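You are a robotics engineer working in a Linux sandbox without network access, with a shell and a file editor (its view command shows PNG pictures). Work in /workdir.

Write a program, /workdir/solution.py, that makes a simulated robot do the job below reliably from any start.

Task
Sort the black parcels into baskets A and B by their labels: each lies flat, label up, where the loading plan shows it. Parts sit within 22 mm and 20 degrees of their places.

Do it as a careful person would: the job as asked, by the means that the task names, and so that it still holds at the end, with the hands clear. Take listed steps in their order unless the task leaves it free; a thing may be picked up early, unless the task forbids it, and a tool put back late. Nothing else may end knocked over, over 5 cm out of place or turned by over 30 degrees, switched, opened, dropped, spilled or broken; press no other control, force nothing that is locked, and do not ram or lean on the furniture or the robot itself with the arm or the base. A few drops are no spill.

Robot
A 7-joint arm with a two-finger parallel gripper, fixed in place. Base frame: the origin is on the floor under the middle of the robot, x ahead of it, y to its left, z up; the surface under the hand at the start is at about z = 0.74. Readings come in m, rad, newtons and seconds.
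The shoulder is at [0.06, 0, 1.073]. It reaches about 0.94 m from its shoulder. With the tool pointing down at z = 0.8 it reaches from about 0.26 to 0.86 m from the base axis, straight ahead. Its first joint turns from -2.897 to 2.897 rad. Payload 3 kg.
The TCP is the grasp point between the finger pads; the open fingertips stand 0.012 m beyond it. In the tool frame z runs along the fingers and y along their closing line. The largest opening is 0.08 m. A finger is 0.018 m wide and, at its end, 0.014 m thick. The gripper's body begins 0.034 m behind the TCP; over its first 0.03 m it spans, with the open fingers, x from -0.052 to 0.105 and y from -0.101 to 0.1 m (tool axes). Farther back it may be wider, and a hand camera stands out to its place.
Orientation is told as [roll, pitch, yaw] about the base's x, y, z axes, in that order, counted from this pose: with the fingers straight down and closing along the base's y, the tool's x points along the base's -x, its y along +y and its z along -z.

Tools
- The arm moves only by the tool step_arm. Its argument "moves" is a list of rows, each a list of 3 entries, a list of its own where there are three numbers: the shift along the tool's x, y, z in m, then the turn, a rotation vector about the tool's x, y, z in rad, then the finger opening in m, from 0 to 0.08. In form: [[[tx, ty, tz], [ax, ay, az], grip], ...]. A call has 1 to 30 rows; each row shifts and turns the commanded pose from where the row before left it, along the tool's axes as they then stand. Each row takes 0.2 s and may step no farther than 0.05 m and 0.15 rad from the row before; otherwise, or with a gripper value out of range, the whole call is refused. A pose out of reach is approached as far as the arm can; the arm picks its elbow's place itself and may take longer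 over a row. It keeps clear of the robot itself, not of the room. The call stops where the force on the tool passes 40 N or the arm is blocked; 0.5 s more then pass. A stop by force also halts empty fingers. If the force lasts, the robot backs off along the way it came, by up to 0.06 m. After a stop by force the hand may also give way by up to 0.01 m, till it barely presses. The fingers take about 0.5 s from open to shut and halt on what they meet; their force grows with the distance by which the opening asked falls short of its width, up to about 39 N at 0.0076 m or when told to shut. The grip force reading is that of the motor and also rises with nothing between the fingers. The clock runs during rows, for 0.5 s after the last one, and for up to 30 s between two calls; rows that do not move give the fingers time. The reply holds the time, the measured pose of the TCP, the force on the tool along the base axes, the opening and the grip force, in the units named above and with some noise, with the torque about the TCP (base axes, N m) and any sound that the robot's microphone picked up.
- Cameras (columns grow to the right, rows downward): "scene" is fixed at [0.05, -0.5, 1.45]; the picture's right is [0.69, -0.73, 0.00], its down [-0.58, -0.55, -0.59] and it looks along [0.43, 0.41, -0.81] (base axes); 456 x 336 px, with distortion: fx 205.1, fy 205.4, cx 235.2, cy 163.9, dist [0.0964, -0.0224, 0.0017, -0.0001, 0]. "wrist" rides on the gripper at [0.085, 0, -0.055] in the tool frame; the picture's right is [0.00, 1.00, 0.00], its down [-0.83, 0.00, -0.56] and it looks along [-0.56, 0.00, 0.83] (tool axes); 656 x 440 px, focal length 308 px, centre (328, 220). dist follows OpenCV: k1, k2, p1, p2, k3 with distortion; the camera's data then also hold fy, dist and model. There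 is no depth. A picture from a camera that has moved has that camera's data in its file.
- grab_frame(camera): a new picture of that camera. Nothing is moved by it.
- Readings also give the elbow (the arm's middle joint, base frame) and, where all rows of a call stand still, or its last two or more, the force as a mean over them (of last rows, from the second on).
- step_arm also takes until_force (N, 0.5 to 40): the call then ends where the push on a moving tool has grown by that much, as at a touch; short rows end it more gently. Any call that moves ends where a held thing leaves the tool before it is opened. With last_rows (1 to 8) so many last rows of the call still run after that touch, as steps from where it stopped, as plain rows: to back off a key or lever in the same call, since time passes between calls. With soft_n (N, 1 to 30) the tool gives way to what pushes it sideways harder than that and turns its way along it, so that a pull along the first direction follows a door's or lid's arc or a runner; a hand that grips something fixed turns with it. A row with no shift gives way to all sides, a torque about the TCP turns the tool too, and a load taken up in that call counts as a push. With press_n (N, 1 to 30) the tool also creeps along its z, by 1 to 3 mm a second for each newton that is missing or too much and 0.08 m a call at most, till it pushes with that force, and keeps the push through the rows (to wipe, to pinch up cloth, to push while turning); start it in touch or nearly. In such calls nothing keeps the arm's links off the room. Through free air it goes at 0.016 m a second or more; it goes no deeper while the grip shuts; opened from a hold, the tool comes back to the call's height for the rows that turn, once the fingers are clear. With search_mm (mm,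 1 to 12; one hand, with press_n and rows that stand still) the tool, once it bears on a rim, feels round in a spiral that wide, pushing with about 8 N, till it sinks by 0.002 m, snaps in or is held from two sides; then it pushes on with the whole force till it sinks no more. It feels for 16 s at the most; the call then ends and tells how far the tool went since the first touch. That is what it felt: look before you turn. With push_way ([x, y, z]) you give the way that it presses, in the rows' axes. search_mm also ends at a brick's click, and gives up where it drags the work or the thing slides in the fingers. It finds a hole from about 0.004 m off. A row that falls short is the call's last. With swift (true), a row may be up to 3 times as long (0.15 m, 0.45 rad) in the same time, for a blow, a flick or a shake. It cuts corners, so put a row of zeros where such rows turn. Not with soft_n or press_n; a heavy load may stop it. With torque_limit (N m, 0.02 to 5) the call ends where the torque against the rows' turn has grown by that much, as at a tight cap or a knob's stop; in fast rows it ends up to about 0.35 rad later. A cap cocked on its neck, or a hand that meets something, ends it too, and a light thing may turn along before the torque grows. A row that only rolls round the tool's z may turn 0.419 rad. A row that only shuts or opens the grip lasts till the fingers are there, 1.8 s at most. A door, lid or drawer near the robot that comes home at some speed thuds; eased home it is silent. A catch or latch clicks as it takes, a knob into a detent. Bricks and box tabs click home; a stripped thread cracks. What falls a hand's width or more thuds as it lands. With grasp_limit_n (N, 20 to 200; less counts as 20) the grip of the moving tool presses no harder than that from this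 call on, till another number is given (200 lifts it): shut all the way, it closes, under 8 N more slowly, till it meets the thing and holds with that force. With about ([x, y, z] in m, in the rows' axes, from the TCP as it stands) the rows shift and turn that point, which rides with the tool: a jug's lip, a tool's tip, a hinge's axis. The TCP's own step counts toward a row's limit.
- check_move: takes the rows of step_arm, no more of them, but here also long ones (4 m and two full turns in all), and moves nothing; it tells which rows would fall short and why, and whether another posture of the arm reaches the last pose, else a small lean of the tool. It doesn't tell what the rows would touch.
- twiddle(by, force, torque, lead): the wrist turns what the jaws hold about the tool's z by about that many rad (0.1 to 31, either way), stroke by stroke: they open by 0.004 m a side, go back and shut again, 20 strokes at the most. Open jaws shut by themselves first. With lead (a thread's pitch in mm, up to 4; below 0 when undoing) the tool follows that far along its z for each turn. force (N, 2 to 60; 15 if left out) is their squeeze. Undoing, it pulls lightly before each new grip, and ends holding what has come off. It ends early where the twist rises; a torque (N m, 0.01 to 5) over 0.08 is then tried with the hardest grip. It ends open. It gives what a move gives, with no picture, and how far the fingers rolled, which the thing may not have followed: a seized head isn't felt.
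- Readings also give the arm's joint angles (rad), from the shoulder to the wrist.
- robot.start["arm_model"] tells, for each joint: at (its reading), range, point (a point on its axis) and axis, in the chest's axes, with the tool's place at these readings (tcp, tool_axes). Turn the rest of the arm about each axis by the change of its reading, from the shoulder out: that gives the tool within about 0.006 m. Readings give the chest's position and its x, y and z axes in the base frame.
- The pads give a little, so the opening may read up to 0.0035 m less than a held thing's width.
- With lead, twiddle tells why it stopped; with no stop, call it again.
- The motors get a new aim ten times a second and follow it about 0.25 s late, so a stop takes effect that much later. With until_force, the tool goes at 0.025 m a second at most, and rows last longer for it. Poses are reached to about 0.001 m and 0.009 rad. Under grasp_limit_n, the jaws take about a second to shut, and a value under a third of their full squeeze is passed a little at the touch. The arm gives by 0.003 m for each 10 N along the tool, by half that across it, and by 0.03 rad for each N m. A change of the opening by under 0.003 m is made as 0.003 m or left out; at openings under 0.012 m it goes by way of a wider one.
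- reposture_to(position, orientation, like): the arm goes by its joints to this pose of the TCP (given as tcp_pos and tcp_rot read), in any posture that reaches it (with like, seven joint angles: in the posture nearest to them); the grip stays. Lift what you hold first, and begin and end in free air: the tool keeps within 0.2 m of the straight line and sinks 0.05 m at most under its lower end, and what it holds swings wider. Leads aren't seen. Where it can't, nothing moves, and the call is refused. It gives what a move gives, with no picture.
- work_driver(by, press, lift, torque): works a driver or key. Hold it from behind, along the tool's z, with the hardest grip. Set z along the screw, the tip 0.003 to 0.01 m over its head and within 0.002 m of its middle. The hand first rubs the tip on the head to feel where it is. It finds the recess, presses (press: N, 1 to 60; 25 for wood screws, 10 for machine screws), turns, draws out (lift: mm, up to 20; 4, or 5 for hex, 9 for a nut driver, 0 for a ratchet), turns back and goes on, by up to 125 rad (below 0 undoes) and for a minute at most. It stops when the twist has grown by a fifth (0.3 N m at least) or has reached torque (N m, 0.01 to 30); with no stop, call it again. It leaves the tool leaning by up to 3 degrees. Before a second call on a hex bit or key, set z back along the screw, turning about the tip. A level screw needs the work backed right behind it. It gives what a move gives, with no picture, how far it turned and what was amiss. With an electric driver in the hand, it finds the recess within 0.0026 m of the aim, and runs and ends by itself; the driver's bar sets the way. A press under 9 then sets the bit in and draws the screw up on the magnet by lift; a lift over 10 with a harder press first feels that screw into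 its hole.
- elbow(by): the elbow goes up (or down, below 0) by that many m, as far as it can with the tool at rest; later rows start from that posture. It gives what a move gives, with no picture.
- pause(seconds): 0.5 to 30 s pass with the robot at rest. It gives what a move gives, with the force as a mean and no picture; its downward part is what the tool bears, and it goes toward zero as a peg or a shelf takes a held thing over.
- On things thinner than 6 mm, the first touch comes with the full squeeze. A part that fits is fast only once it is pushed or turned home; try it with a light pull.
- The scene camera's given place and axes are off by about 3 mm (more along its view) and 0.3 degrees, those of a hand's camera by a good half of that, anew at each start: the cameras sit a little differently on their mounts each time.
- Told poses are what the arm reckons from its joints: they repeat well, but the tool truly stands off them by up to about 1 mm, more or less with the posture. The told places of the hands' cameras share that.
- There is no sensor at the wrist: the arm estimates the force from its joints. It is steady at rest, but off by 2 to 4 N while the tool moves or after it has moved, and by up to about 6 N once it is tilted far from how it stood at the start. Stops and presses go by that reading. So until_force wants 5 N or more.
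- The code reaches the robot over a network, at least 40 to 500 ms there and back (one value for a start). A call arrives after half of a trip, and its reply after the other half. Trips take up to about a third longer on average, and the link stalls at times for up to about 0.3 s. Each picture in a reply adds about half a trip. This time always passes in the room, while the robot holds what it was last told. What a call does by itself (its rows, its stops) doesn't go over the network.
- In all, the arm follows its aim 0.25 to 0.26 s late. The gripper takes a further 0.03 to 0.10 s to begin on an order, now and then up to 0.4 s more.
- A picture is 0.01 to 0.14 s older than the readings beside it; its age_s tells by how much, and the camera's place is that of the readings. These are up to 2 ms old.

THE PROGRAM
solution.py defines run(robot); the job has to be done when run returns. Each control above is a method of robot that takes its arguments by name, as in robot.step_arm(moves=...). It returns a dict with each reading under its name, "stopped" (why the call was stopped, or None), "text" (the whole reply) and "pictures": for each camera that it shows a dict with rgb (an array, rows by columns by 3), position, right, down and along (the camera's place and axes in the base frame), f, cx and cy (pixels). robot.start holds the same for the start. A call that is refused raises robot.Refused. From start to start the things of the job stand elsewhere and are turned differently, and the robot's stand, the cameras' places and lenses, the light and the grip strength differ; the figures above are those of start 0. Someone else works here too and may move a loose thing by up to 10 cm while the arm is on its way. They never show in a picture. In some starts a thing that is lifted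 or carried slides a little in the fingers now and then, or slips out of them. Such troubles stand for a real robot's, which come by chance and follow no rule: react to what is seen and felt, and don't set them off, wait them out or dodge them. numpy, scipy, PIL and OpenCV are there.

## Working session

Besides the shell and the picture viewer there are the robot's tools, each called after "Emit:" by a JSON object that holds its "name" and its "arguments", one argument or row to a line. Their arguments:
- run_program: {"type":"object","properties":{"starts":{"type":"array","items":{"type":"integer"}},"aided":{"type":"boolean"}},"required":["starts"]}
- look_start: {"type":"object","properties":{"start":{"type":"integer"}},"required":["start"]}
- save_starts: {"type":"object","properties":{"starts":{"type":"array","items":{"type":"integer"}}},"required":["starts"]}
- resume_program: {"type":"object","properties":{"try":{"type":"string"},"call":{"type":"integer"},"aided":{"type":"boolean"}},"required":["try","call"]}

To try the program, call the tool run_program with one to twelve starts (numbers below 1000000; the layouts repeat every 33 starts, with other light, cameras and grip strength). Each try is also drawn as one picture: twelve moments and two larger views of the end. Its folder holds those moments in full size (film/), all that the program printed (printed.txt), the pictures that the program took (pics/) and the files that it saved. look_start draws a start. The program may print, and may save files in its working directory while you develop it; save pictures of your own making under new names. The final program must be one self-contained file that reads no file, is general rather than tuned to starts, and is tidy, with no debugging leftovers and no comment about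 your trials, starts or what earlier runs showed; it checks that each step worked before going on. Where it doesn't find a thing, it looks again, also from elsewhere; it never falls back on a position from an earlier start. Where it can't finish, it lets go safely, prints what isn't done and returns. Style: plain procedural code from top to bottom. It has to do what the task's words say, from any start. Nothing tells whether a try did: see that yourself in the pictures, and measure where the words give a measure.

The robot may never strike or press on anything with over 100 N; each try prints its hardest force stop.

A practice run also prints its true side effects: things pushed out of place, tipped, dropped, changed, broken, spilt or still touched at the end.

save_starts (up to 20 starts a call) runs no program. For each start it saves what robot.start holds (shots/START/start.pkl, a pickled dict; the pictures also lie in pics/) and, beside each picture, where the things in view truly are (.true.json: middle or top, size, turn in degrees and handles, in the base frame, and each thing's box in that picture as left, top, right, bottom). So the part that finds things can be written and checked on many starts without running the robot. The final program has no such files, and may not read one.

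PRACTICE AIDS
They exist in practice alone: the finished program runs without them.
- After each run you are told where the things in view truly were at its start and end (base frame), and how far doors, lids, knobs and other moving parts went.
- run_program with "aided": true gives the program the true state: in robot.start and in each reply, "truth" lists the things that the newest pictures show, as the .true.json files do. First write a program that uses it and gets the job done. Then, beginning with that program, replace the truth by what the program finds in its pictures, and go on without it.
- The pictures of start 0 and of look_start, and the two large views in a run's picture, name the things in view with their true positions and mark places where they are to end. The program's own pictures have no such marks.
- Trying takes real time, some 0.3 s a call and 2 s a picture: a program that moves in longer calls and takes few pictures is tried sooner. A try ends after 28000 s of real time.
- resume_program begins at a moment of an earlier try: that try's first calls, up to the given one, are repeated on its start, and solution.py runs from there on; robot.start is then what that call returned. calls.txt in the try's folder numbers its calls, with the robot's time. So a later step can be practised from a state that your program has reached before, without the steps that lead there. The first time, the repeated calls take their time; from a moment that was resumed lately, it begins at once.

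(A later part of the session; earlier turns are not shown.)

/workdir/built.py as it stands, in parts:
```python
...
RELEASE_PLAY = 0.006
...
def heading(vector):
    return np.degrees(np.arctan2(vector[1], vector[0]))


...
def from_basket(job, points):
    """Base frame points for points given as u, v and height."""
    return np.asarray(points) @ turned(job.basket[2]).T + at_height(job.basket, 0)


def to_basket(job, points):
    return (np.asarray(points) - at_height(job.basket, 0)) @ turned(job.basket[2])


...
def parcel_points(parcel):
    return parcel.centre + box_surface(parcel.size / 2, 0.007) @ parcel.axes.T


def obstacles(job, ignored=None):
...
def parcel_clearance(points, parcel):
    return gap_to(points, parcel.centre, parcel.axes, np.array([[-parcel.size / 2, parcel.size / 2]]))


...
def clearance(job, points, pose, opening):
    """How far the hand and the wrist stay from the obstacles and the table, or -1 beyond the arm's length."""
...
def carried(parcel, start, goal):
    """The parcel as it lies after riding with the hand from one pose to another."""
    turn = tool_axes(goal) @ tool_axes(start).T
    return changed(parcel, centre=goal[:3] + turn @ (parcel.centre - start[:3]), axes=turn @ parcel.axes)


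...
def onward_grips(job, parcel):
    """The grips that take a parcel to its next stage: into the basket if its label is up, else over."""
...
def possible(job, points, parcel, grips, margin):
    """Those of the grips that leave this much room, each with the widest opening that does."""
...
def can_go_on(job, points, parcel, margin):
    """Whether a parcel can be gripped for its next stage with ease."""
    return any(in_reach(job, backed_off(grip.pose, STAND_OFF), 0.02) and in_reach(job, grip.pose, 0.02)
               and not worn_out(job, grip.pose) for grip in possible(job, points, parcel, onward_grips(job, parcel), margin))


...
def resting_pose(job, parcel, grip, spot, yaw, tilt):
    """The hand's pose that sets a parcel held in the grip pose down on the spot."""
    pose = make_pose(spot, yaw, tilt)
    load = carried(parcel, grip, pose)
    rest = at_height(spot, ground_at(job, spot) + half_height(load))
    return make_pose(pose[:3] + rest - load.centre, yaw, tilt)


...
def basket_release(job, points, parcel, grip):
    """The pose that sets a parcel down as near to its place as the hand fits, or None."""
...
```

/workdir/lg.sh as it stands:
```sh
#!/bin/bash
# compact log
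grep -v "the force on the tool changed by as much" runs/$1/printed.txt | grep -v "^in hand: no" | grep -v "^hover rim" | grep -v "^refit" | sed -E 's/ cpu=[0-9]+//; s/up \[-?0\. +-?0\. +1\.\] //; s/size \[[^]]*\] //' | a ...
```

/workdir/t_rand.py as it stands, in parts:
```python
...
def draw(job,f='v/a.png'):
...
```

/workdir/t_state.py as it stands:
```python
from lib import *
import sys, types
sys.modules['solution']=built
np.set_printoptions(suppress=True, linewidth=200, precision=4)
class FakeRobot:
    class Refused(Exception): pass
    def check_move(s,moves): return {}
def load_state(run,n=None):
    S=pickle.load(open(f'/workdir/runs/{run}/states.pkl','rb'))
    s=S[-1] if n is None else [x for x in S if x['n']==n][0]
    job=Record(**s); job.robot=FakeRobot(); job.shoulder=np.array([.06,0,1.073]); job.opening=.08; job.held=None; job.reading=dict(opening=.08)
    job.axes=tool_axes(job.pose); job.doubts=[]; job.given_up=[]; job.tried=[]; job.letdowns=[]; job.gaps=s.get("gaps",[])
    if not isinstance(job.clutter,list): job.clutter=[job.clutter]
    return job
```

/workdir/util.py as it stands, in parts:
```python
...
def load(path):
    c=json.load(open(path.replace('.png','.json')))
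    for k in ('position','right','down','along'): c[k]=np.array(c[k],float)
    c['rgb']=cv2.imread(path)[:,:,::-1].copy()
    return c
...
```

Emit:
{"name": "run_program", "arguments": {
  "starts": [7,34,4,11,13]
}}

```text
start 7: the program ran to its end; ended at 1694 s after 971 calls; force stops 0; side effects: none; picture: runs/018_start7/film.png
truly, at the start (base frame, m): 
truly, at the end (base frame, m): route parcel middle [0.324, 0.59, 0.755], turned -45.0 degrees; route parcel middle [0.389, 0.526, 0.759], turned -44.0 degrees; route parcel middle [0.275, 0.542, 0.756], turned -45.0 degrees; route parcel middle [0.341, 0.475, 0.757], turned -45.0 degrees; route parcel middle [0.228, 0.496, 0.754], turned -45.0 degrees; route parcel middle [0.294, 0.427, 0.758], turned -44.0 degrees; route parcel middle [0.186, 0.454, 0.76], turned -45.0 degrees; route parcel middle [0.495, 0.417, 0.758], turned -44.0 degrees; route parcel middle [0.564, 0.353, 0.757], turned -44.0 degrees; route parcel middle [0.456, 0.374, 0.754], turned -45.0 degrees; route parcel middle [0.521, 0.31, 0.756], turned -44.0 degrees; route parcel middle [0.409, 0.33, 0.759], turned -45.0 degrees; route parcel middle [0.476, 0.264, 0.755], turned -45.0 degrees; double basket middle [0.375, 0.403, 0.785], turned -45.0 degrees; loading plan middle [0.592, 0.622, 0.873], turned -45.0 degrees
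truly, parts that move: brown mailer right inner wall turns from 90 (shut) to 0 (open) degrees: 0 at the start, 0 to 0 on the way, 0 at the end
sked; the commanded pose now lies on the row's line, as far along as the tool got [0.2759, 0.5422, 0.7592] [-0.2, -0.8, 2.5]
== #833 t=1431 cpu=97 n=13 stow B6 [375.  50. 752.] yaw -24 up [0. 0. 1.] size [80. 43. 25.] | [(375, 50, 756, -24, 0), (170, -28, 759, 0, 0)]
in hand [ 0.7  0.2 -6.2] 0.8
hover rim [-0.1  0.5 -0. ] 0.94
   #848 stopped: stopped in row 17: the force on the tool changed by as much as was asked; the commanded pose now lies on the row's line, as far along as the tool got [0.477, 0.2637, 0.7651] [0.1, -0.4, 0.6]
== #856 t=1472 cpu=102 n=13 drag A6 [-312.  288.  755.] yaw -161 up [0. 0. 1.] size [78. 35. 31.] | [(-341, 251, 786, -45, 32), (-390, 67, 786, -45, 32)]
   #864 stopped: stopped in row 7: the force on the tool changed by as much as was asked; the commanded pose now lies on the row's line, as far along as the tool got [0.3109, 0.8223, 0.7852] [0.1, -1.1, 2.3]
== #871 t=1505 cpu=104 n=13 stow A6 [-361.  106.  755.] yaw -161 up [0. 0. 1.] size [78. 35. 31.] | [(-361, 106, 756, -161, 0), (-75, -26, 759, 0, 0)]
in hand: no label
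hover rim [ 2.2 -0.9  0.1] 0.45
   #886 stopped: stopped in row 17: the force on the tool changed by as much as was asked; the commanded pose now lies on the row's line, as far along as the tool got [0.3025, 0.4381, 0.7587] [0.5, -0.6, 1.2]
== #894 t=1550 cpu=107 n=13 push A6 [-75. -27. 758.] yaw 0 up [0. 0. 1.] size [78. 35. 31.] | [(-75, 13, 759, 0, 0), (-75, -6, 759, 0, 0)]
== #906 t=1571 cpu=110 n=13 drag A4 [-440.  149.  754.] yaw -80 up [0. 0. 1.] size [85. 39. 27.] | [(-440, 145, 781, 75, -17), (-427, 97, 781, 75, -17)]
   #913 stopped: stopped in row 8: the force on the tool changed by as much as was asked; the commanded pose now lies on the row's line, as far along as the tool got [0.1656, 0.8168, 0.783] [0.4, -0.7, 2.5]
== #920 t=1596 cpu=112 n=13 stow A4 [-427.  100.  754.] yaw -80 up [0. 0. 1.] size [85. 39. 27.] | [(-427, 100, 756, -80, 0), (-75, 27, 759, 0, 0)]
in hand: no label
hover rim [-1.4  1.3  0.2] 0.62
   #936 stopped: stopped in row 17: the force on the tool changed by as much as was asked; the commanded pose now lies on the row's line, as far along as the tool got [0.3412, 0.4747, 0.7585] [0.2, -0.6, 1.5]
== #943 t=1645 cpu=116 n=13 check
== #967 t=1686 cpu=125 n=13 check
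END # 971 t 1693.6 cpu 125
A1 1,0,-0 | A2 -2,0,1 | A3 1,-4,0 | A4 0,-6,1 | A5 0,-6,0 | A6 0,-7,1 | A7 -0,-1,-0 | B1 -0,-2,1 | B2 -0,1,0 | B3 3,5,-0 | B4 0,5,1 | B5 1,5,0 | B6 0,6,0 | 
All parcels are in their places.

start 34: the program ran to its end; ended at 1322 s after 850 calls; force stops 0; side effects: none; picture: runs/018_start34/film.png
truly, at the start (base frame, m): 
truly, at the end (base frame, m): route parcel middle [0.291, 0.556, 0.755], turned -45.0 degrees; route parcel middle [0.357, 0.489, 0.759], turned -44.0 degrees; route parcel middle [0.242, 0.507, 0.756], turned -45.0 degrees; route parcel middle [0.307, 0.441, 0.757], turned -45.0 degrees; route parcel middle [0.196, 0.461, 0.754], turned -45.0 degrees; route parcel middle [0.261, 0.394, 0.758], turned -44.0 degrees; route parcel middle [0.156, 0.419, 0.76], turned -45.0 degrees; route parcel middle [0.463, 0.381, 0.758], turned -44.0 degrees; route parcel middle [0.529, 0.318, 0.757], turned -45.0 degrees; route parcel middle [0.423, 0.328, 0.754], turned -46.0 degrees; route parcel middle [0.486, 0.277, 0.756], turned -45.0 degrees; route parcel middle [0.371, 0.288, 0.759], turned -44.0 degrees; route parcel middle [0.443, 0.23, 0.755], turned -45.0 degrees; double basket middle [0.34, 0.369, 0.785], turned -45.0 degrees; loading plan middle [0.623, 0.56, 0.873], turned -39.0 degrees
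truly, parts that move: brown mailer right inner wall turns from 90 (shut) to 0 (open) degrees: 0 at the start, 0 to 0 on the way, 0 at the end
 759, -180, 0)]
in hand: no label
hover rim [ 0.5  0.6 -0. ] 1.0
   #764 stopped: stopped in row 17: the force on the tool changed by as much as was asked; the commanded pose now lies on the row's line, as far along as the tool got [0.242, 0.5078, 0.7595] [1.8, 0.6, -0.7]
== #772 t=1214 cpu=83 n=13 carry B6 [340. -90. 752.] yaw 12 up [0. 0. 1.] size [77. 42. 25.] | [(340, -90, 756, -168, 0), (375, -25, 756, -168, 0)]
   #783 stopped: stopped in row 9: the force on the tool changed by as much as was asked; the commanded pose now lies on the row's line, as far along as the tool got [0.5888, 0.0847, 0.7562] [-0.2, -1.1, -1.1]
== #791 t=1242 cpu=85 n=13 stow B6 [377. -23. 752.] yaw 12 up [0. 0. 1.] size [77. 42. 25.] | [(377, -23, 756, 12, 0), (169, -27, 759, 0, 0)]
in hand [ 2.4  0.4 -1.2] 0.7
hover rim [-0.2  0.4 -0. ] 0.91
   #806 stopped: stopped in row 17: the force on the tool changed by as much as was asked; the commanded pose now lies on the row's line, as far along as the tool got [0.4433, 0.2295, 0.759] [0.0, -0.1, -1.2]
== #813 t=1278 cpu=88 n=13 check
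== #837 t=1314 cpu=97 n=13 check
   #840 short: row 3, 4 (row 3: the arm would meet the robot's body; short by 0.023 m and 0.244 rad; another posture of the a
   #841 short: row 3, 4 (row 3: the arm would meet the robot's body; short by 0.023 m and 0.244 rad; another posture of the a
   #842 short: row 3, 4 (row 3: the arm would meet the robot's body; short by 0.023 m and 0.244 rad; another posture of the a
   #843 short: row 3, 4 (row 3: the arm would meet the robot's body; short by 0.023 m and 0.244 rad; another posture of the a
   #844 short: row 3, 4 (row 3: the arm would meet the robot's body; short by 0.023 m and 0.244 rad; another posture of the a
   #845 short: row 3, 4 (row 3: the arm would meet the robot's body; short by 0.023 m and 0.244 rad; another posture of the a
   #846 short: row 3, 4 (row 3: the arm would meet the robot's body; short by 0.037 m and 0.401 rad; another posture of the a
   #847 short: row 3, 4 (row 3: the arm would meet the robot's body; short by 0.051 m and 0.541 rad; another posture of the a
   #848 short: row 3, 4 (row 3: the arm would meet the robot's body; short by 0.029 m and 0.332 rad; another posture of the a
Stopped: a move ended early (None).
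END # 850 t 1322.4 cpu 97
A1 -1,2,-0 | A2 1,1,1 | A3 -1,-3,0 | A4 -0,-4,0 | A5 -0,-5,-0 | A6 0,-7,1 | A7 1,0,-0 | B1 1,-0,1 | B2 -0,2,1 | B3 10,-3,-1 | B4 -1,6,1 | B5 1,-5,1 | B6 1,5,0 | 
All parcels are in their places.

start 4: the program ran to its end; ended at 1519 s after 818 calls; force stops 0; side effects: none; picture: runs/018_start4/film.png
truly, at the start (base frame, m): 
truly, at the end (base frame, m): route parcel middle [0.253, 0.59, 0.755], turned -45.0 degrees; route parcel middle [0.32, 0.524, 0.759], turned -44.0 degrees; route parcel middle [0.204, 0.542, 0.756], turned -45.0 degrees; route parcel middle [0.27, 0.474, 0.757], turned -45.0 degrees; route parcel middle [0.158, 0.495, 0.754], turned -45.0 degrees; route parcel middle [0.225, 0.429, 0.758], turned -44.0 degrees; route parcel middle [0.115, 0.454, 0.76], turned -45.0 degrees; route parcel middle [0.426, 0.415, 0.758], turned -45.0 degrees; route parcel middle [0.494, 0.352, 0.757], turned -44.0 degrees; route parcel middle [0.623, 0.027, 0.75], turned 174.0 degrees; route parcel middle [0.451, 0.31, 0.756], turned -44.0 degrees; route parcel middle [0.332, 0.323, 0.759], turned -45.0 degrees; route parcel middle [0.405, 0.263, 0.755], turned -45.0 degrees; double basket middle [0.304, 0.403, 0.785], turned -45.0 degrees; loading plan middle [0.504, 0.715, 0.873], turned -45.0 degrees
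truly, parts that move: brown mailer right inner wall turns from 90 (shut) to 0 (open) degrees: 0 at the start, 0 to 0 on the way, 0 at the end
676 stopped: stopped in row 9: the force on the tool changed by as much as was asked; the commanded pose now lies on the row's line, as far along as the tool got [0.0251, 0.652, 0.8099] [-1.1, 0.6, -1.0]
refit [ 0.9 -0.3 -0.1] 8.2 [-0.2 -1.5  0.1] [0.29 0.33 0.72 0.82]
== #684 t=1259 cpu=71 n=13 carry None [-373.  -24.  783.] yaw -36 up [ 1. -0. -0.] size [85. 38. 27.] | [(-373, -30, 809, 92, -45), (-397, -39, 759, -148, 45)]
refit [-1.5 -0.1  0. ] 0.5 [ 0.1 -0.9 -0.8] [0.29 0.33 0.61 0.71]
   #695 stopped: stopped in row 8: the force on the tool changed by as much as was asked; the commanded pose now lies on the row's line, as far along as the tool got [-0.0051, 0.6548, 0.7613] [0.7, -1.1, -0.2]
== #703 t=1302 cpu=73 n=13 stow A4 [-375.  -25.  753.] yaw -149 up [0. 0. 1.] size [85. 39. 27.] | [(-375, -25, 756, -149, 0), (-75, 27, 759, 0, 0)]
in hand: no label
hover rim [-0.2 -1.3  0.4] 0.43
   #718 stopped: stopped in row 17: the force on the tool changed by as much as was asked; the commanded pose now lies on the row's line, as far along as the tool got [0.2695, 0.4744, 0.7586] [0.1, -0.1, -0.1]
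== #726 t=1345 cpu=79 n=13 drag B6 [330. -83. 753.] yaw -76 up [0. 0. 1.] size [79. 43. 25.] | [(330, -83, 777, 150, 0), (350, -83, 777, 150, 0)]
   #733 stopped: stopped in row 7: the force on the tool changed by as much as was asked; the commanded pose now lies on the row's line, as far along as the tool got [0.4783, 0.1108, 0.776] [-1.0, 0.3, 1.7]
== #740 t=1372 cpu=81 n=13 carry B6 [349. -84. 753.] yaw -76 up [0. 0. 1.] size [79. 43. 25.] | [(354, -103, 756, 104, 0), (389, 61, 756, 134, 0)]
   #751 stopped: stopped in row 9: the force on the tool changed by as much as was asked; the commanded pose now lies on the row's line, as far along as the tool got [0.6226, 0.1701, 0.7568] [-0.7, 1.1, -0.1]
== #759 t=1405 cpu=83 n=13 stow B6 [376.  74. 753.] yaw -45 up [0. 0. 1.] size [79. 43. 25.] | [(376, 74, 756, -45, 0), (170, -28, 759, 0, 0)]
in hand: no label
hover rim [ 2.7 -0.6 -0.5] 0.5
   #774 stopped: stopped in row 17: the force on the tool changed by as much as was asked; the commanded pose now lies on the row's line, as far along as the tool got [0.4054, 0.2636, 0.7592] [-0.1, -1.5, -1.0]
== #781 t=1448 cpu=87 n=13 check
== #814 t=1510 cpu=97 n=13 check
END # 818 t 1519.1 cpu 98
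A1 1,-1,1 | A2 2,0,1 | A3 1,-4,0 | A4 1,-7,0 | A5 2,-7,-0 | A6 2,-7,1 | A7 0,-1,-1 | B1 3,-1,1 | B2 0,2,1 | B3 416,-73,-141 | B4 -0,6,1 | B5 0,-4,1 | B6 0,5,-0 | 
Not in place: B3.

start 11: the program ran to its end; ended at 1141 s after 672 calls; force stops 0; side effects: none; picture: runs/018_start11/film.png
truly, at the start (base frame, m): 
truly, at the end (base frame, m): route parcel middle [0.547, 0.038, 0.755], turned -90.0 degrees; route parcel middle [0.546, -0.056, 0.759], turned -89.0 degrees; route parcel middle [0.488, 0.04, 0.756], turned -90.0 degrees; route parcel middle [0.477, -0.055, 0.757], turned -90.0 degrees; route parcel middle [0.423, 0.04, 0.754], turned -90.0 degrees; route parcel middle [0.411, -0.055, 0.758], turned -89.0 degrees; route parcel middle [0.353, 0.04, 0.76], turned -90.0 degrees; route parcel middle [0.546, -0.205, 0.758], turned -90.0 degrees; route parcel middle [0.547, -0.301, 0.757], turned -89.0 degrees; route parcel middle [0.489, -0.205, 0.754], turned -90.0 degrees; route parcel middle [0.489, -0.299, 0.756], turned -89.0 degrees; route parcel middle [0.421, -0.205, 0.759], turned -90.0 degrees; route parcel middle [0.423, -0.3, 0.755], turned -90.0 degrees; double basket middle [0.45, -0.13, 0.785], turned -90.0 degrees; loading plan middle [0.782, -0.167, 0.873], turned -85.0 degrees
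truly, parts that move: brown mailer right inner wall turns from 90 (shut) to 0 (open) degrees: 0 at the start, 0 to 0 on the way, 0 at the end
 0)]
in hand [ 1.2 -0.4 -1. ] 0.4
hover rim [ 0.4 -0.1 -0.1] 0.97
   #529 stopped: stopped in row 17: the force on the tool changed by as much as was asked; the commanded pose now lies on the row's line, as far along as the tool got [0.4238, -0.3012, 0.7595] [0.9, 1.1, 1.4]
== #537 t=908 cpu=47 n=13 drag A1 [395. 290. 752.] yaw -171 up [0. 0. 1.] size [84. 41. 24.] | [(393, 284, 779, 75, -32), (329, 220, 779, 75, -32)]
   #544 stopped: stopped in row 8: the force on the tool changed by as much as was asked; the commanded pose now lies on the row's line, as far along as the tool got [0.7356, -0.5234, 0.7778] [0.1, -0.6, -1.4]
== #551 t=934 cpu=48 n=13 stow A1 [331. 228. 752.] yaw -171 up [0. 0. 1.] size [84. 41. 23.] | [(331, 228, 756, 9, 0), (-169, 26, 759, -180, 0)]
in hand: no label
hover rim [-0.4  0.5 -0. ] 1.0
   #566 stopped: stopped in row 17: the force on the tool changed by as much as was asked; the commanded pose now lies on the row's line, as far along as the tool got [0.4787, 0.0382, 0.7598] [-0.5, 2.8, 0.2]
== #574 t=973 cpu=51 n=13 push A1 [-168.   28.  754.] yaw 0 up [-0. -0.  1.] size [84. 41. 23.] | [(-168, -27, 759, -180, 0), (-168, 27, 759, -180, 0), (-168, 1, 759, -180, 0), (-168, 27, 759, -180, 0)]
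== #589 t=999 cpu=52 n=13 stow A3 [-373.  103.  753.] yaw 88 up [0. 0. 1.] size [65. 36. 26.] | [(-373, 103, 756, -92, 0), (-170, 26, 759, -180, 0)]
in hand: no label
hover rim [-0.  1. -0.] 1.0
   #603 stopped: stopped in row 17: the force on the tool changed by as much as was asked; the commanded pose now lies on the row's line, as far along as the tool got [0.4784, 0.039, 0.7595] [0.0, -0.1, 0.6]
== #611 t=1037 cpu=55 n=13 push A3 [-170.   28.  756.] yaw 0 up [ 0. -0.  1.] size [65. 36. 26.] | [(-169, -12, 759, -180, 0), (-169, 5, 759, -180, 0)]
== #623 t=1058 cpu=56 n=13 stow A5 [ 443. -121.  751.] yaw 49 up [0. 0. 1.] size [72. 44. 22.] | [(443, -121, 756, -131, 0), (-170, -28, 759, -180, 0)]
in hand [-0.   0.6 -0.2] 0.3
hover rim [-0.6  1.6  0. ] 1.0
   #637 stopped: stopped in row 17: the force on the tool changed by as much as was asked; the commanded pose now lies on the row's line, as far along as the tool got [0.4237, 0.0395, 0.7596] [0.4, -1.7, -0.3]
== #644 t=1096 cpu=59 n=13 check
== #668 t=1134 cpu=68 n=13 check
END # 672 t 1141.3 cpu 68
A1 1,1,-0 | A2 1,0,1 | A3 -1,6,0 | A4 -1,-5,-0 | A5 -0,5,-0 | A6 1,-7,1 | A7 -2,-1,0 | B1 0,-0,-0 | B2 1,1,1 | B3 0,7,-0 | B4 -0,7,1 | B5 -0,3,0 | B6 1,5,0 | 
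All parcels are in their places.

start 13: the program ran to its end; ended at 1348 s after 752 calls; force stops 1, the hardest at 40 N; side effects: none; picture: runs/018_start13/film.png
truly, at the start (base frame, m): 
truly, at the end (base frame, m): route parcel middle [0.322, 0.521, 0.755], turned -45.0 degrees; route parcel middle [0.389, 0.453, 0.759], turned -44.0 degrees; route parcel middle [0.274, 0.472, 0.756], turned -45.0 degrees; route parcel middle [0.338, 0.404, 0.757], turned -45.0 degrees; route parcel middle [0.228, 0.424, 0.754], turned -45.0 degrees; route parcel middle [0.293, 0.356, 0.758], turned -44.0 degrees; route parcel middle [0.185, 0.383, 0.76], turned -45.0 degrees; route parcel middle [0.495, 0.347, 0.758], turned -45.0 degrees; route parcel middle [0.562, 0.281, 0.757], turned -44.0 degrees; route parcel middle [0.454, 0.306, 0.754], turned -45.0 degrees; route parcel middle [0.521, 0.24, 0.756], turned -43.0 degrees; route parcel middle [0.406, 0.259, 0.759], turned -45.0 degrees; route parcel middle [0.476, 0.191, 0.755], turned -45.0 degrees; double basket middle [0.375, 0.332, 0.785], turned -45.0 degrees; loading plan middle [0.584, 0.531, 0.873], turned -51.0 degrees
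truly, parts that move: brown mailer right inner wall turns from 90 (shut) to 0 (open) degrees: 0 at the start, 0 to 0 on the way, 0 at the end
 757.] yaw 0 up [0. 0. 1.] size [71. 41. 27.] | [(170, -27, 759, 0, 0), (169, 27, 759, 0, 0), (169, -1, 759, 0, 0), (169, 27, 759, 0, 0)]
== #606 t=1078 cpu=58 n=13 stow B4 [450. -51. 753.] yaw 168 up [0. 0. 1.] size [75. 36. 27.] | [(450, -51, 756, 168, 0), (170, 27, 759, 0, 0)]
in hand: no label
hover rim [ 0.2  0.  -0.1] 1.0
   #621 stopped: stopped in row 17: the force on the tool changed by as much as was asked; the commanded pose now lies on the row's line, as far along as the tool got [0.5123, 0.2327, 0.759] [0.6, 0.4, 1.9]
== #629 t=1123 cpu=62 n=13 push B4 [168.  26. 756.] yaw 0 up [0. 0. 1.] size [75. 36. 27.] | [(168, -14, 759, 0, 0), (168, 5, 759, 0, 0)]
== #641 t=1144 cpu=64 n=13 carry A4 [-312.  127.  753.] yaw -173 up [0. 0. 1.] size [86. 40. 27.] | [(-312, 127, 756, 7, 0), (-375, 50, 756, 37, 0)]
   #652 stopped: stopped in row 9: the force on the tool changed by as much as was asked; the commanded pose now lies on the row's line, as far along as the tool got [0.1438, 0.6316, 0.7554] [1.7, 0.5, 3.2]
== #660 t=1176 cpu=66 n=13 stow A4 [-376.   48.  754.] yaw -143 up [0. 0. 1.] size [86. 40. 27.] | [(-376, 48, 756, -143, 0), (-75, 26, 759, 0, 0)]
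in hand [ 0.2 -1.3 -0.5] 0.7
hover rim [ 0.8 -0.5  0. ] 0.61
   #676 stopped: stopped in row 17: the force on the tool changed by as much as was asked; the commanded pose now lies on the row's line, as far along as the tool got [0.3391, 0.4038, 0.76] [1.0, -0.7, 2.3]
== #684 t=1223 cpu=70 n=13 carry B6 [ 299. -121.  752.] yaw 105 up [0. 0. 1.] size [80. 43. 25.] | [(304, -140, 759, -75, 35), (380, -44, 759, -75, 35)]
   #695 stopped: stopped in row 9: the force on the tool changed by as much as was asked; the commanded pose now lies on the row's line, as far along as the tool got [0.612, 0.0321, 0.7588] [0.3, -0.8, 2.0]
== #703 t=1255 cpu=72 n=13 stow B6 [374. -25. 753.] yaw 105 up [0. 0. 1.] size [80. 43. 25.] | [(374, -25, 756, 105, 0), (170, -28, 759, 0, 0)]
in hand: no label
hover rim [ 0.4  0.1 -0. ] 1.0
   #717 stopped: stopped in row 17: the force on the tool changed by as much as was asked; the commanded pose now lies on the row's line, as far along as the tool got [0.4756, 0.1913, 0.7597] [0.7, 0.1, 2.3]
== #724 t=1296 cpu=75 n=13 check
== #748 t=1339 cpu=85 n=13 check
END # 752 t 1347.4 cpu 85
A1 -2,-0,-0 | A2 -1,-1,1 | A3 -1,-4,0 | A4 -2,-7,0 | A5 1,-7,-0 | A6 -0,-9,1 | A7 -0,-1,-0 | B1 -1,-1,0 | B2 -1,-0,1 | B3 0,5,0 | B4 -1,6,2 | B5 -0,3,1 | B6 1,4,-0 | 
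All parcels are in their places.
```

```bash
cd /workdir && ./lg.sh 018_start4 190 | tail -48; echo; ./lg.sh 018_start13 190 | grep -v " push \|in hand" | head -50
```

```text
   merits 0.62 0.56 blob [-459.   -3.  754.] [ 0.  0. -1.] [72. 36. 27.] 2.7 0.84
   merits -0.22 -0.19 blob [-343.  -82.  776.] [-1.  0.  0.] [71. 36. 26.] 1.6 -0.42
== #144 t=262 n=13 stow B1 [-459.  -98.  754.] yaw 166 | [(-459, -98, 756, -14, 0), (75, 26, 759, -180, 0)]
== #168 t=313 n=13 push B1 [ 77.  27. 757.] yaw 0 | [(77, -2
== #183 t=341 n=13 stow B5 [-363.   85.  755.] yaw 1 | [(-363, 85, 756, -179, 0), (75, -27, 759, -180, 0)]
== #205 t=380 n=13 push B5 [ 75. -26. 758.] yaw 0 | [(76, 17
== #217 t=401 n=13 carry A7 [283.  67. 756.] yaw -88 | [(293, 67, 759, -178, -18), (385, 75, 759, -178, -18)]
== #236 t=433 n=13 stow A7 [374.  75. 756.] yaw -88 | [(374, 75, 757, 92, 0), (-170, -27, 760, -180, 0)]
== #258 t=472 n=13 push A7 [-169.  -27.  759.] yaw 0 | [(-16
== #273 t=500 n=13 stow A5 [ 443. -147.  754.] yaw -110 | [(443, -147, 756, 70, 0), (-170, -20, 759, -180, 0)]
in hand [ 0.1 -0.5 -4. ] -0.5
== #295 t=541 n=13 push A5 [-168.  -27.  754.] yaw 0 | [(-16
== #307 t=561 n=13 stow A3 [376. 201. 753.] yaw -30 | [(376, 201, 756, 150, 0), (-170, 28, 759, -180, 0)]
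== #329 t=601 n=13 carry None [-458.   -2.  754.] yaw -83 up [ 0.  0. -1.] | [(-456, -22, 759, 97, -30), (-473, -120, 796, 67, 60)]
   #348 short: row 2, 3, 4, 5, 6 (row 2: the arm would meet the robot's body; short by 0.017 m and 0.209 rad; another posture
   #349 short: row 2, 3, 4, 5 (row 2: the arm would meet the robot's body; short by 0.017 m and 0.209 rad; another posture of
   #350 short: row 2, 3, 4, 5, 6, 7, 8 (row 2: the arm is stretched; short by 0.019 m and 0.559 rad; another posture of the a
   #351 short: row 2, 3, 4, 5, 6, 7 (row 2: the arm is stretched; short by 0.019 m and 0.559 rad; another posture of the arm 
== #352 t=636 n=13 carry None [-475. -125.  776.] yaw 53 up [ 1. -0.  0.] | [(-475, -125, 796, 67, 0), (-475, -125, 796, 97, 0)]
== #371 t=669 n=13 carry None [-475. -125.  776.] yaw 76 up [ 1. -0.  0.] | [(-474, -130, 796, 97, -45), (-483, -144, 759, -113, 45)]
== #391 t=707 n=13 carry A2 [-335.  -44.  755.] yaw 179 | [(-335, -44, 759, 179, 18), (-375, 0, 759, 179, 18)]
== #410 t=738 n=13 stow A2 [-376.    1.  755.] yaw 179 | [(-376, 1, 756, 179, 0), (-75, 27, 759, 0, 0)]
== #433 t=780 n=13 push A2 [-74.  26. 758.] yaw 1 | [(-76, -
== #448 t=808 n=13 carry A6 [-384.  175.  755.] yaw 69 | [(-384, 175, 759, -111, 18), (-375, 25, 759, -111, 18)]
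== #468 t=847 n=13 stow A6 [-374.   25.  755.] yaw 69 | [(-374, 25, 756, 69, 0), (-75, -26, 759, 0, 0)]
== #491 t=891 n=13 push A6 [-74. -25. 758.] yaw 0 | [(-76, 1
== #503 t=912 n=13 carry B2 [-326. -134.  754.] yaw 87 | [(-326, -134, 756, -3, 0), (-375, 0, 756, -33, 0)]
== #523 t=955 n=13 stow B2 [-375.    1.  754.] yaw 57 | [(-375, 1, 756, 57, 0), (170, 27, 759, 0, 0)]
== #546 t=1002 n=13 push B2 [171.  27. 757.] yaw 0 | [(169, 
== #561 t=1030 n=13 stow B4 [-475. -125.  753.] yaw 67 | [(-475, -125, 756, 67, 0), (170, 27, 759, 0, 0)]
== #583 t=1072 n=13 push B4 [171.  27. 756.] yaw 0 | [(169, 
== #595 t=1093 n=13 carry A4 [-501.  121.  753.] yaw -36 | [(-493, 115, 759, -36, 18), (-367, -31, 759, -36, 18)]
== #615 t=1134 n=13 stow A4 [-375.  -23.  753.] yaw -36 | [(-375, -23, 756, -36, 0), (-75, 27, 759, 0, 0)]
   #625 stopped: stopped in row 18: the held thing left the tool; the commanded pose is now the measured one [0.0925, 0.5989, 0.8719] [-0.8, -0.1, -2.0]
Trying again: a move ended early (stopped in row 18: the held thing left the tool; the commanded pose is now the measured one).
   merits 0.8 0.79 blob [-345.   38.  753.] [ 0.  0. -1.] [85. 39. 27.] 3.0 0.84
== #646 t=1188 n=13 carry None [-345.   38.  753.] yaw -65 up [ 0.  0. -1.] | [(-354, 56, 756, -65, 0), (-373, -5, 756, -95, 0)]
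== #665 t=1223 n=13 carry None [-376.  -27.  753.] yaw -96 up [-0.  0. -1.] | [(-379, -53, 759, -96, 45), (-374, -19, 809, -96, -45)]
== #684 t=1259 n=13 carry None [-373.  -24.  783.] yaw -36 up [ 1. -0. -0.] | [(-373, -30, 809, 92, -45), (-397, -39, 759, -148, 45)]
== #703 t=1302 n=13 stow A4 [-375.  -25.  753.] yaw -149 | [(-375, -25, 756, -149, 0), (-75, 27, 759, 0, 0)]
== #726 t=1345 n=13 drag B6 [330. -83. 753.] yaw -76 | [(330, -83, 777, 150, 0), (350, -83, 777, 150, 0)]
== #740 t=1372 n=13 carry B6 [349. -84. 753.] yaw -76 | [(354, -103, 756, 104, 0), (389, 61, 756, 134, 0)]
== #759 t=1405 n=13 stow B6 [376.  74. 753.] yaw -45 | [(376, 74, 756, -45, 0), (170, -28, 759, 0, 0)]
== #781 t=1448 n=13 check
== #814 t=1510 n=13 check
END # 818 t 1519.1 cpu 98
A1 1,-1,1 | A2 2,0,1 | A3 1,-4,0 | A4 1,-7,0 | A5 2,-7,-0 | A6 2,-7,1 | A7 0,-1,-1 | B1 3,-1,1 | B2 0,2,1 | B3 416,-73,-141 | B4 -0,6,1 | B5 0,-4,1 | B6 0,5,-0 | 
Not in place: B3.

basket [  0.374    0.3321 -44.9492] [-0.  -0.6  0.7  2.2  0.6  0.5] 0.98 tags 2.07
   merits 0.72 0.69 blob [-421.   56.  753.] [ 0.  0. -1.] [75. 36. 27.] 4.0 0.88
   merits 0.55 0.54 blob [368.  21. 754.] [ 0.  0. -1.] [65. 35. 27.] 2.9 0.92
== #44 t=65 n=13 stow B1 [-439. -107.  754.] yaw -67 | [(-439, -107, 756, 113, 0), (75, 26, 759, -180, 0)]
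== #81 t=135 n=13 stow B3 [476.  28. 752.] yaw -34 | [(476, 28, 756, 146, 0), (75, 23, 759, -180, 0)]
   #95 stopped: stopped in row 17: the force on the tool passed its limit at 40 N (the readings are from after the stop); the commanded pose is now the measured one [0.4443, 0.2965, 0.7598] 
== #115 t=192 n=13 stow A1 [444. 204. 751.] yaw -176 | [(444, 204, 756, 4, 0), (-170, 26, 759, -180, 0)]
== #154 t=264 n=13 carry None [-422.   55.  753.] yaw -102 up [ 0.  0. -1.] | [(-417, 76, 759, -102, -30), (329, 221, 799, -42, 60)]
Trying again: the fingers met something on their way to a parcel.
   merits 0.55 0.56 blob [-425.  120.  753.] [ 0.  0. -1.] [75. 36. 27.] 2.9 0.77
== #174 t=297 n=13 carry None [-425.  120.  753.] yaw -100 up [ 0.  0. -1.] | [(-428, 99, 759, 80, -30), (304, 221, 799, -40, 60)]
== #194 t=335 n=13 carry None [300. 225. 777.] yaw 137 up [ 1. -0.  0.] | [(300, 225, 799, -40, 18), (450, -25, 799, 170, 18)]
== #214 t=369 n=13 carry None [450. -27. 777.] yaw 59 up [ 1. -0.  0.] | [(455, -28, 799, 169, -45), (471, -54, 759, -11, 45)]
== #234 t=405 n=13 carry A7 [333. 112. 756.] yaw -171 | [(333, 112, 756, -171, 0), (375, 175, 756, -171, 0)]
== #254 t=438 n=13 stow A7 [377. 175. 756.] yaw -171 | [(377, 175, 756, 9, 0), (-170, -27, 759, -180, 0)]
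== #293 t=508 n=13 stow A5 [ 433. -142.  751.] yaw 96 | [(433, -142, 756, -84, 0), (-170, -27, 759, -180, 0)]
== #329 t=577 n=13 carry None [368.  21. 754.] yaw 59 up [ 0.  0. -1.] | [(377, 35, 759, -121, -30), (378, 95, 789, -61, 60)]
== #349 t=619 n=13 carry None [374. 100. 772.] yaw -59 up [1. 0. 0.] | [(374, 100, 789, -61, 0), (375, 100, 789, 89, 0)]
== #368 t=652 n=13 carry None [375. 100. 772.] yaw -80 up [1. 0. 0.] | [(375, 93, 789, 89, -45), (389, 92, 759, -31, 45)]
== #387 t=685 n=13 stow A3 [374. 100. 754.] yaw -31 | [(374, 100, 756, 149, 0), (-170, 27, 759, -180, 0)]
== #410 t=726 n=13 carry A2 [-333.  -34.  755.] yaw 175 | [(-333, -34, 759, 175, 18), (-400, -25, 759, 175, 18)]
== #429 t=754 n=13 stow A2 [-400.  -25.  755.] yaw 175 | [(-400, -25, 756, 175, 0), (-75, 27, 759, 0, 0)]
== #467 t=823 n=13 stow A6 [-312.  219.  755.] yaw 163 | [(-312, 219, 756, 163, 0), (-75, -26, 759, 0, 0)]
== #502 t=890 n=13 carry B5 [-326.   54.  755.] yaw 172 | [(-326, 54, 759, 172, 18), (-350, 0, 759, -158, 18)]
== #521 t=923 n=13 carry B5 [-347.   -4.  763.] yaw -158 up [-0.15  0.27  0.95] | [(-347, -4, 772, -161, 0), (-350, 0, 773, -131, 0)]
replan
== #526 t=930 n=13 stow B5 [-350.   -1.  755.] yaw -158 | [(-350, -1, 756, 22, 0), (75, -29, 759, -180, 0)]
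== #549 t=973 n=13 carry B2 [-322. -131.  754.] yaw 159 | [(-322, -131, 756, -21, 0), (-375, -75, 756, -51, 0)]
== #568 t=1007 n=13 stow B2 [-376.  -76.  754.] yaw 129 | [(-376, -76, 756, 129, 0), (170, 27, 759, 0, 0)]
== #606 t=1078 n=13 stow B4 [450. -51. 753.] yaw 168 | [(450, -51, 756, 168, 0), (170, 27, 759, 0, 0)]
== #641 t=1144 n=13 carry A4 [-312.  127.  753.] yaw -173 | [(-312, 127, 756, 7, 0), (-375, 50, 756, 37, 0)]
== #660 t=1176 n=13 stow A4 [-376.   48.  754.] yaw -143 | [(-376, 48, 756, -143, 0), (-75, 26, 759, 0, 0)]
== #684 t=1223 n=13 carry B6 [ 299. -121.  752.] yaw 105 | [(304, -140, 759, -75, 35), (380, -44, 759, -75, 35)]
== #703 t=1255 n=13 stow B6 [374. -25. 753.] yaw 105 | [(374, -25, 756, 105, 0), (170, -28, 759, 0, 0)]
== #724 t=1296 n=13 check
== #748 t=1339 n=13 check
END # 752 t 1347.4 cpu 85
A1 -2,-0,-0 | A2 -1,-1,1 | A3 -1,-4,0 | A4 -2,-7,0 | A5 1,-7,-0 | A6 -0,-9,1 | A7 -0,-1,-0 | B1 -1,-1,0 | B2 -1,-0,1 | B3 0,5,0 | B4 -1,6,2 | B5 -0,3,1 | B6 1,4,-0 | 
All parcels are in their places.
```

```bash
cd /workdir && export OMP_NUM_THREADS=1; grep -c "LEANT" runs/018_*/printed.txt; python3 t_arm.py 018_start7 018_start34 018_start4 018_start11 018_start13 | awk '!s[$1 $3 $4 $6]++'; tail -4 runs/018_start34/calls.txt; python3 - <<'E'
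import pickle
for j in pickle.load(open('/workdir/runs/018_start34/joints.pkl','rb'))[-5:]: print(j)
E
```

```text
runs/018_start11/printed.txt:0
runs/018_start13/printed.txt:0
runs/018_start34/printed.txt:0
runs/018_start4/printed.txt:0
runs/018_start7/printed.txt:0
run n pos tilt rel | gap part table | rollerr bend q6 swivel model
start11 489 [-374, 90, 789] -45 -27 23 1 89 28 -24 -30 58 21
start7 865 [-390, 67, 785] 32 12 30 0 118 17 5 -3 -6 9
start7 864 [-342, 251, 785] 32 21 33 0 122 7 35 23 -22 9
start34 592 [-396, 21, 759] 45 -114 38 5 112 25 91 110 -63 17
start7 546 [-373, -40, 762] 45 -31 39 1 112 69 -7 32 -6 11
start4 110 [468, 154, 790] -45 -92 39 1 125 11 70 61 23 15
start4 109 [469, 154, 790] -45 -92 40 1 125 11 70 61 23 15
start4 607 [-368, -32, 759] 18 11 47 0 133 31 12 8 -10 14
start11 545 [329, 222, 778] -32 19 47 0 135 -30 15 9 -6 4
bend -90 -20 6 rollerr [-96.  -95.8 -33.5  46.   48. ] swivel [36.  36.3 48.5 65.2 66. ]
bend -20 -5 9 rollerr [-82. -82. -78.  69.  69.] swivel [-19.   -18.68  -2.    11.68  12.  ]
bend -5 5 28 rollerr [-61.   -60.46  13.    67.92  69.  ] swivel [-21. -21.  -1.  52.  52.]
bend 5 20 199 rollerr [-54. -53.  13.  52.  54.] swivel [-84.   -71.    -1.    41.12  47.  ]
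bend 20 40 749 rollerr [-50.   -43.     2.    44.08  50.  ] swivel [-83. -69.   0.  45.  46.]
bend 40 60 529 rollerr [-40.   -32.     3.    36.44  46.  ] swivel [-78.   -67.     0.    31.76  54.  ]
bend 60 180 482 rollerr [-36. -30.   1.  33.  37.] swivel [-71.   -65.    -4.    40.38  52.  ]
barred now
847 1318.4 s check_move
848 1318.5 s check_move
849 1318.7 s check_move
850 1322.4 s step_arm
(833, 1309.4, [0.4354, 0.2876, 0.9614], [0.004, 0.208, 0.588], [2.484, -0.14, -1.822, 2.292, -0.133, 1.028, 0.166], 0.0797)
(836, 1314.5, [0.4346, 0.2763, 0.9619], [-0.004, 0.208, -0.728], [2.438, 0.176, -1.866, 2.417, 0.476, 0.897, 0.967], 0.0797)
(838, 1316.8, [0.4346, 0.2763, 0.9619], [-0.003, 0.208, -0.726], [2.438, 0.176, -1.866, 2.417, 0.476, 0.897, 0.967], 0.0797)
(839, 1317.6, [0.4346, 0.2763, 0.9619], [-0.003, 0.208, -0.726], [2.438, 0.176, -1.866, 2.417, 0.476, 0.897, 0.967], 0.0797)
(850, 1322.4, [0.3053, 0.3344, 0.9374], [0.001, -0.005, 0.492], [2.861, 0.511, -1.868, 2.618, 0.698, 0.813, -0.059], 0.0797)
```

```bash
cd /workdir && export OMP_NUM_THREADS=1; ./lg.sh 018_start4 250 | head -32; grep -n "#9[0-9] " runs/018_start13/printed.txt; grep -A6 "== #81" runs/018_start13/printed.txt | cut -c1-330; python3 - <<'E'
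import pickle,glob,numpy as np
for f in sorted(glob.glob('/workdir/runs/*/joints.pkl')):
    J=pickle.load(open(f,'rb')); Q=np.array([j[4] for j in J]); H=np.array([np.arctan2(j[2][1],j[2][0]) for j in J])
    print(f.split('/')[-2],'q1-h',np.percentile(Q[:,0]-H,[0,5,50,95,100]).round(1),'q3',np.percentile(Q[:,2],[0,5,50,95,100]).round(1),'q5',np.percentile(Q[:,4],[0,5,50,95,100]).round(1),'shorts',open(f.replace('joints.pkl','printed.txt')).read().count('short:'))
E
```

```text
basket [  0.3045   0.4022 -44.9245] [-0.4 -0.3 -1.   1.3 -4.   0.7] 0.98 tags 2.07
   merits 0.64 0.6 blob [369.  16. 753.] [ 0.  0. -1.] [65. 37. 26.] 2.3 0.87
   merits 0.22 0.22 blob [-453.  -20.  773.] [-1.  0.  0.] [65. 37. 27.] 2.0 0.68
== #44 t=70 n=13 stow A1 [378. 164. 752.] yaw 160 | [(378, 164, 756, -20, 0), (-170, 26, 759, -180, 0)]
in hand [ 0.8 -0.1  0.1] 0.5
== #67 t=116 n=13 push A1 [-170.   26.  755.] yaw 0 | [(-170
== #82 t=143 n=13 carry None [369.  16. 753.] yaw -122 up [ 0.  0. -1.] | [(378, 30, 759, 58, 45), (480, 147, 789, 148, -45)]
== #101 t=183 n=13 carry None [473. 151. 773.] yaw -61 up [-1.  0.  0.] | [(468, 154, 789, -31, -45), (389, 192, 759, -31, 45)]
== #121 t=221 n=13 carry None [-453.  -20.  773.] yaw -180 up [-1.  0.  0.] | [(-453, -20, 789, -180, 0), (400, 75, 789, -30, 0)]
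Trying again: the fingers did not close on the parcel.
   merits 0.62 0.56 blob [-459.   -3.  754.] [ 0.  0. -1.] [72. 36. 27.] 2.7 0.84
   merits -0.22 -0.19 blob [-343.  -82.  776.] [-1.  0.  0.] [71. 36. 26.] 1.6 -0.42
== #144 t=262 n=13 stow B1 [-459.  -98.  754.] yaw 166 | [(-459, -98, 756, -14, 0), (75, 26, 759, -180, 0)]
== #168 t=313 n=13 push B1 [ 77.  27. 757.] yaw 0 | [(77, -2
== #183 t=341 n=13 stow B5 [-363.   85.  755.] yaw 1 | [(-363, 85, 756, -179, 0), (75, -27, 759, -180, 0)]
== #205 t=380 n=13 push B5 [ 75. -26. 758.] yaw 0 | [(76, 17
== #217 t=401 n=13 carry A7 [283.  67. 756.] yaw -88 | [(293, 67, 759, -178, -18), (385, 75, 759, -178, -18)]
== #236 t=433 n=13 stow A7 [374.  75. 756.] yaw -88 | [(374, 75, 757, 92, 0), (-170, -27, 760, -180, 0)]
== #258 t=472 n=13 push A7 [-169.  -27.  759.] yaw 0 | [(-16
== #273 t=500 n=13 stow A5 [ 443. -147.  754.] yaw -110 | [(443, -147, 756, 70, 0), (-170, -20, 759, -180, 0)]
in hand [ 0.1 -0.5 -4. ] -0.5
== #295 t=541 n=13 push A5 [-168.  -27.  754.] yaw 0 | [(-16
== #307 t=561 n=13 stow A3 [376. 201. 753.] yaw -30 | [(376, 201, 756, 150, 0), (-170, 28, 759, -180, 0)]
== #329 t=601 n=13 carry None [-458.   -2.  754.] yaw -83 up [ 0.  0. -1.] | [(-456, -22, 759, 97, -30), (-473, -120, 796, 67, 60)]
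   #348 short: row 2, 3, 4, 5, 6 (row 2: the arm would meet the robot's body; short by 0.017 m and 0.209 rad; another posture
   #349 short: row 2, 3, 4, 5 (row 2: the arm would meet the robot's body; short by 0.017 m and 0.209 rad; another posture of
   #350 short: row 2, 3, 4, 5, 6, 7, 8 (row 2: the arm is stretched; short by 0.019 m and 0.559 rad; another posture of the a
   #351 short: row 2, 3, 4, 5, 6, 7 (row 2: the arm is stretched; short by 0.019 m and 0.559 rad; another posture of the arm 
== #352 t=636 n=13 carry None [-475. -125.  776.] yaw 53 up [ 1. -0.  0.] | [(-475, -125, 796, 67, 0), (-475, -125, 796, 97, 0)]
== #371 t=669 n=13 carry None [-475. -125.  776.] yaw 76 up [ 1. -0.  0.] | [(-474, -130, 796, 97, -45), (-483, -144, 759, -113, 45)]
== #391 t=707 n=13 carry A2 [-335.  -44.  755.] yaw 179 | [(-335, -44, 759, 179, 18), (-375, 0, 759, 179, 18)]
== #410 t=738 n=13 stow A2 [-376.    1.  755.] yaw 179 | [(-376, 1, 756, 179, 0), (-75, 27, 759, 0, 0)]
12:   #95 stopped: stopped in row 17: the force on the tool passed its limit at 40 N (the readings are from after the stop); the commanded pose is now the measured one [0.4443, 0.2965, 0.7598] [0.9, -0.5, 1.3]
== #81 t=135 cpu=10 n=13 stow B3 [476.  28. 752.] yaw -34 up [0. 0. 1.] size [86. 45. 23.] | [(476, 28, 756, 146, 0), (75, 23, 759, -180, 0)]
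in hand: no label
hover rim [-1.4 -0.2  0.1] 0.67
   #95 stopped: stopped in row 17: the force on the tool passed its limit at 40 N (the readings are from after the stop); the commanded pose is now the measured one [0.4443, 0.2965, 0.7598] [0.9, -0.5, 1.3]
== #103 t=171 cpu=12 n=13 push B3 [ 75.  24. 754.] yaw 0 up [0. 0. 1.] size [86. 45. 22.] | [(75, -20, 759, -180, 0), (76, 1, 759, -180, 0)]
== #115 t=192 cpu=13 n=13 stow A1 [444. 204. 751.] yaw -176 up [0. 0. 1.] size [83. 41. 21.] | [(444, 204, 756, 4, 0), (-170, 26, 759, -180, 0)]
in hand [-1.6 -0.9 -0.9] 0.1
017_start1 q1-h [-0.9 -0.7  0.1  1.   1.4] q3 [-1.4 -1.1 -0.   0.8  1. ] q5 [-1.5 -0.9  0.   1.   1.8] shorts 0
017_start3 q1-h [-1.4 -1.  -0.3  0.6  1. ] q3 [-1.  -0.5  0.3  1.   1.5] q5 [-2.5 -1.1 -0.2  0.5  0.8] shorts 0
017_start8 q1-h [-0.7 -0.5 -0.   0.4  0.5] q3 [-0.6 -0.4  0.1  0.6  0.8] q5 [-1.9 -0.9 -0.1  0.5  1.1] shorts 6
017_start9 q1-h [-1.9 -1.6 -0.1  1.6  2.3] q3 [-2.  -1.8  0.3  1.5  2. ] q5 [-1.7 -1.5 -0.6  0.6  0.9] shorts 0
018_start11 q1-h [-2.3 -1.9 -0.2  1.8  2.5] q3 [-2.6 -1.9  0.1  2.1  2.2] q5 [-1.4 -0.9 -0.   1.   1.3] shorts 1
018_start13 q1-h [-1.  -0.8  0.1  1.   1.4] q3 [-1.3 -0.9 -0.1  0.9  1.3] q5 [-1.1 -0.9  0.1  1.2  1.9] shorts 0
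018_start34 q1-h [-1.4 -1.  -0.1  0.9  2. ] q3 [-1.9 -0.8  0.2  1.3  1.5] q5 [-2.4 -1.5 -0.2  0.7  2.2] shorts 10
018_start4 q1-h [-1.6 -1.  -0.3  0.9  1.5] q3 [-1.4 -0.9  0.4  1.2  1.8] q5 [-2.2 -1.4 -0.5  0.7  1.1] shorts 4
018_start7 q1-h [-0.7 -0.4  0.2  1.   1.4] q3 [-1.4 -1.  -0.1  0.5  0.7] q5 [-2.  -0.5  0.1  1.2  2.5] shorts 16
```

```bash
cd /workdir && export OMP_NUM_THREADS=1; cat > t_b3.py <<'E'
from t_rand import *
job=load_state('018_start4',814); draw(job); p=[p for p in job.parcels if p.code=='B3'][0]; print(p.size,to_basket(job,p.centre),{c:(pl.size*1e3).round().tolist() for c,pl in job.places.items() if c[0]=='B'})
pts=obstacles(job,p); print('can go on',can_go_on(job,pts,p,.004))
for g in possible(job,pts,p,onward_grips(job,p),.003):
    print(g.pose,g.width,basket_release(job,pts,p,g))
    place=job.places['B3']; yaw = g.pose[3] + job.basket[2] - heading(p.axes[:, 0])
    for v in (.02,.024,.026,.028,.03):
        pose=resting_pose(job,p,g.pose,from_basket(job,[place.u,v,0]),yaw,0)
        print('  ',v,round(1e3*clearance(job,pts,pose,g.width+RELEASE_PLAY),1),round(1e3*parcel_clearance(pts,carried(p,g.pose,pose)),1),[ (q.code,round(1e3*clearance(job,parcel_points(q),pose,g.width+RELEASE_PLAY),1),round(1e3*parcel_clearance(parcel_points(q),carried(p,g.pose,pose)),1)) for q in job.parcels if q.code in('B1','B4','B5','B2')])
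    break
print([(q.code,(to_basket(job,q.centre)*1e3).round().tolist(),(q.size*1e3).round().tolist()) for q in job.parcels if q.code[0]=='B'])
E
python3 t_b3.py
```

```text
[0.0847 0.0446 0.0222] [ 0.4907 -0.0413  0.7511] {'B3': [85.0, 45.0, 22.0], 'B1': [81.0, 44.0, 29.0], 'B6': [79.0, 43.0, 25.0], 'B2': [71.0, 40.0, 28.0], 'B4': [72.0, 37.0, 26.0], 'B5': [65.0, 40.0, 30.0]}
can go on True
[ 0.6232  0.0264  0.756  -5.5373  0.    ] 0.04464410026879678 None
   0.02 -6.2 7.2 [('B1', np.float64(6.9), np.float64(30.0)), ('B5', np.float64(-6.2), np.float64(13.7)), ('B4', np.float64(28.0), np.float64(15.9)), ('B2', np.float64(28.0), np.float64(30.0))]
   0.024 -4.0 7.2 [('B1', np.float64(4.9), np.float64(26.6)), ('B5', np.float64(-4.0), np.float64(17.7)), ('B4', np.float64(28.0), np.float64(15.9)), ('B2', np.float64(28.0), np.float64(30.0))]
   0.026 -2.0 7.2 [('B1', np.float64(2.9), np.float64(24.6)), ('B5', np.float64(-2.0), np.float64(19.7)), ('B4', np.float64(28.0), np.float64(15.9)), ('B2', np.float64(28.0), np.float64(29.9))]
   0.028 -0.0 7.2 [('B1', np.float64(1.0), np.float64(22.6)), ('B5', np.float64(-0.0), np.float64(21.7)), ('B4', np.float64(28.0), np.float64(15.9)), ('B2', np.float64(28.0), np.float64(27.9))]
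   0.03 -1.0 7.2 [('B1', np.float64(-1.0), np.float64(20.6)), ('B5', np.float64(2.0), np.float64(23.7)), ('B4', np.float64(28.0), np.float64(15.9)), ('B2', np.float64(28.0), np.float64(25.9))]
[('B1', [78.0, 95.0, 758.0], [81.0, 44.0, 29.0]), ('B5', [76.0, -37.0, 758.0], [65.0, 40.0, 30.0]), ('B6', [170.0, -27.0, 755.0], [79.0, 43.0, 25.0]), ('B4', [170.0, 39.0, 756.0], [72.0, 37.0, 26.0]), ('B2', [170.0, 99.0, 757.0], [71.0, 40.0, 28.0]), ('B3', [491.0, -41.0, 751.0], [85.0, 45.0, 22.0])]
```

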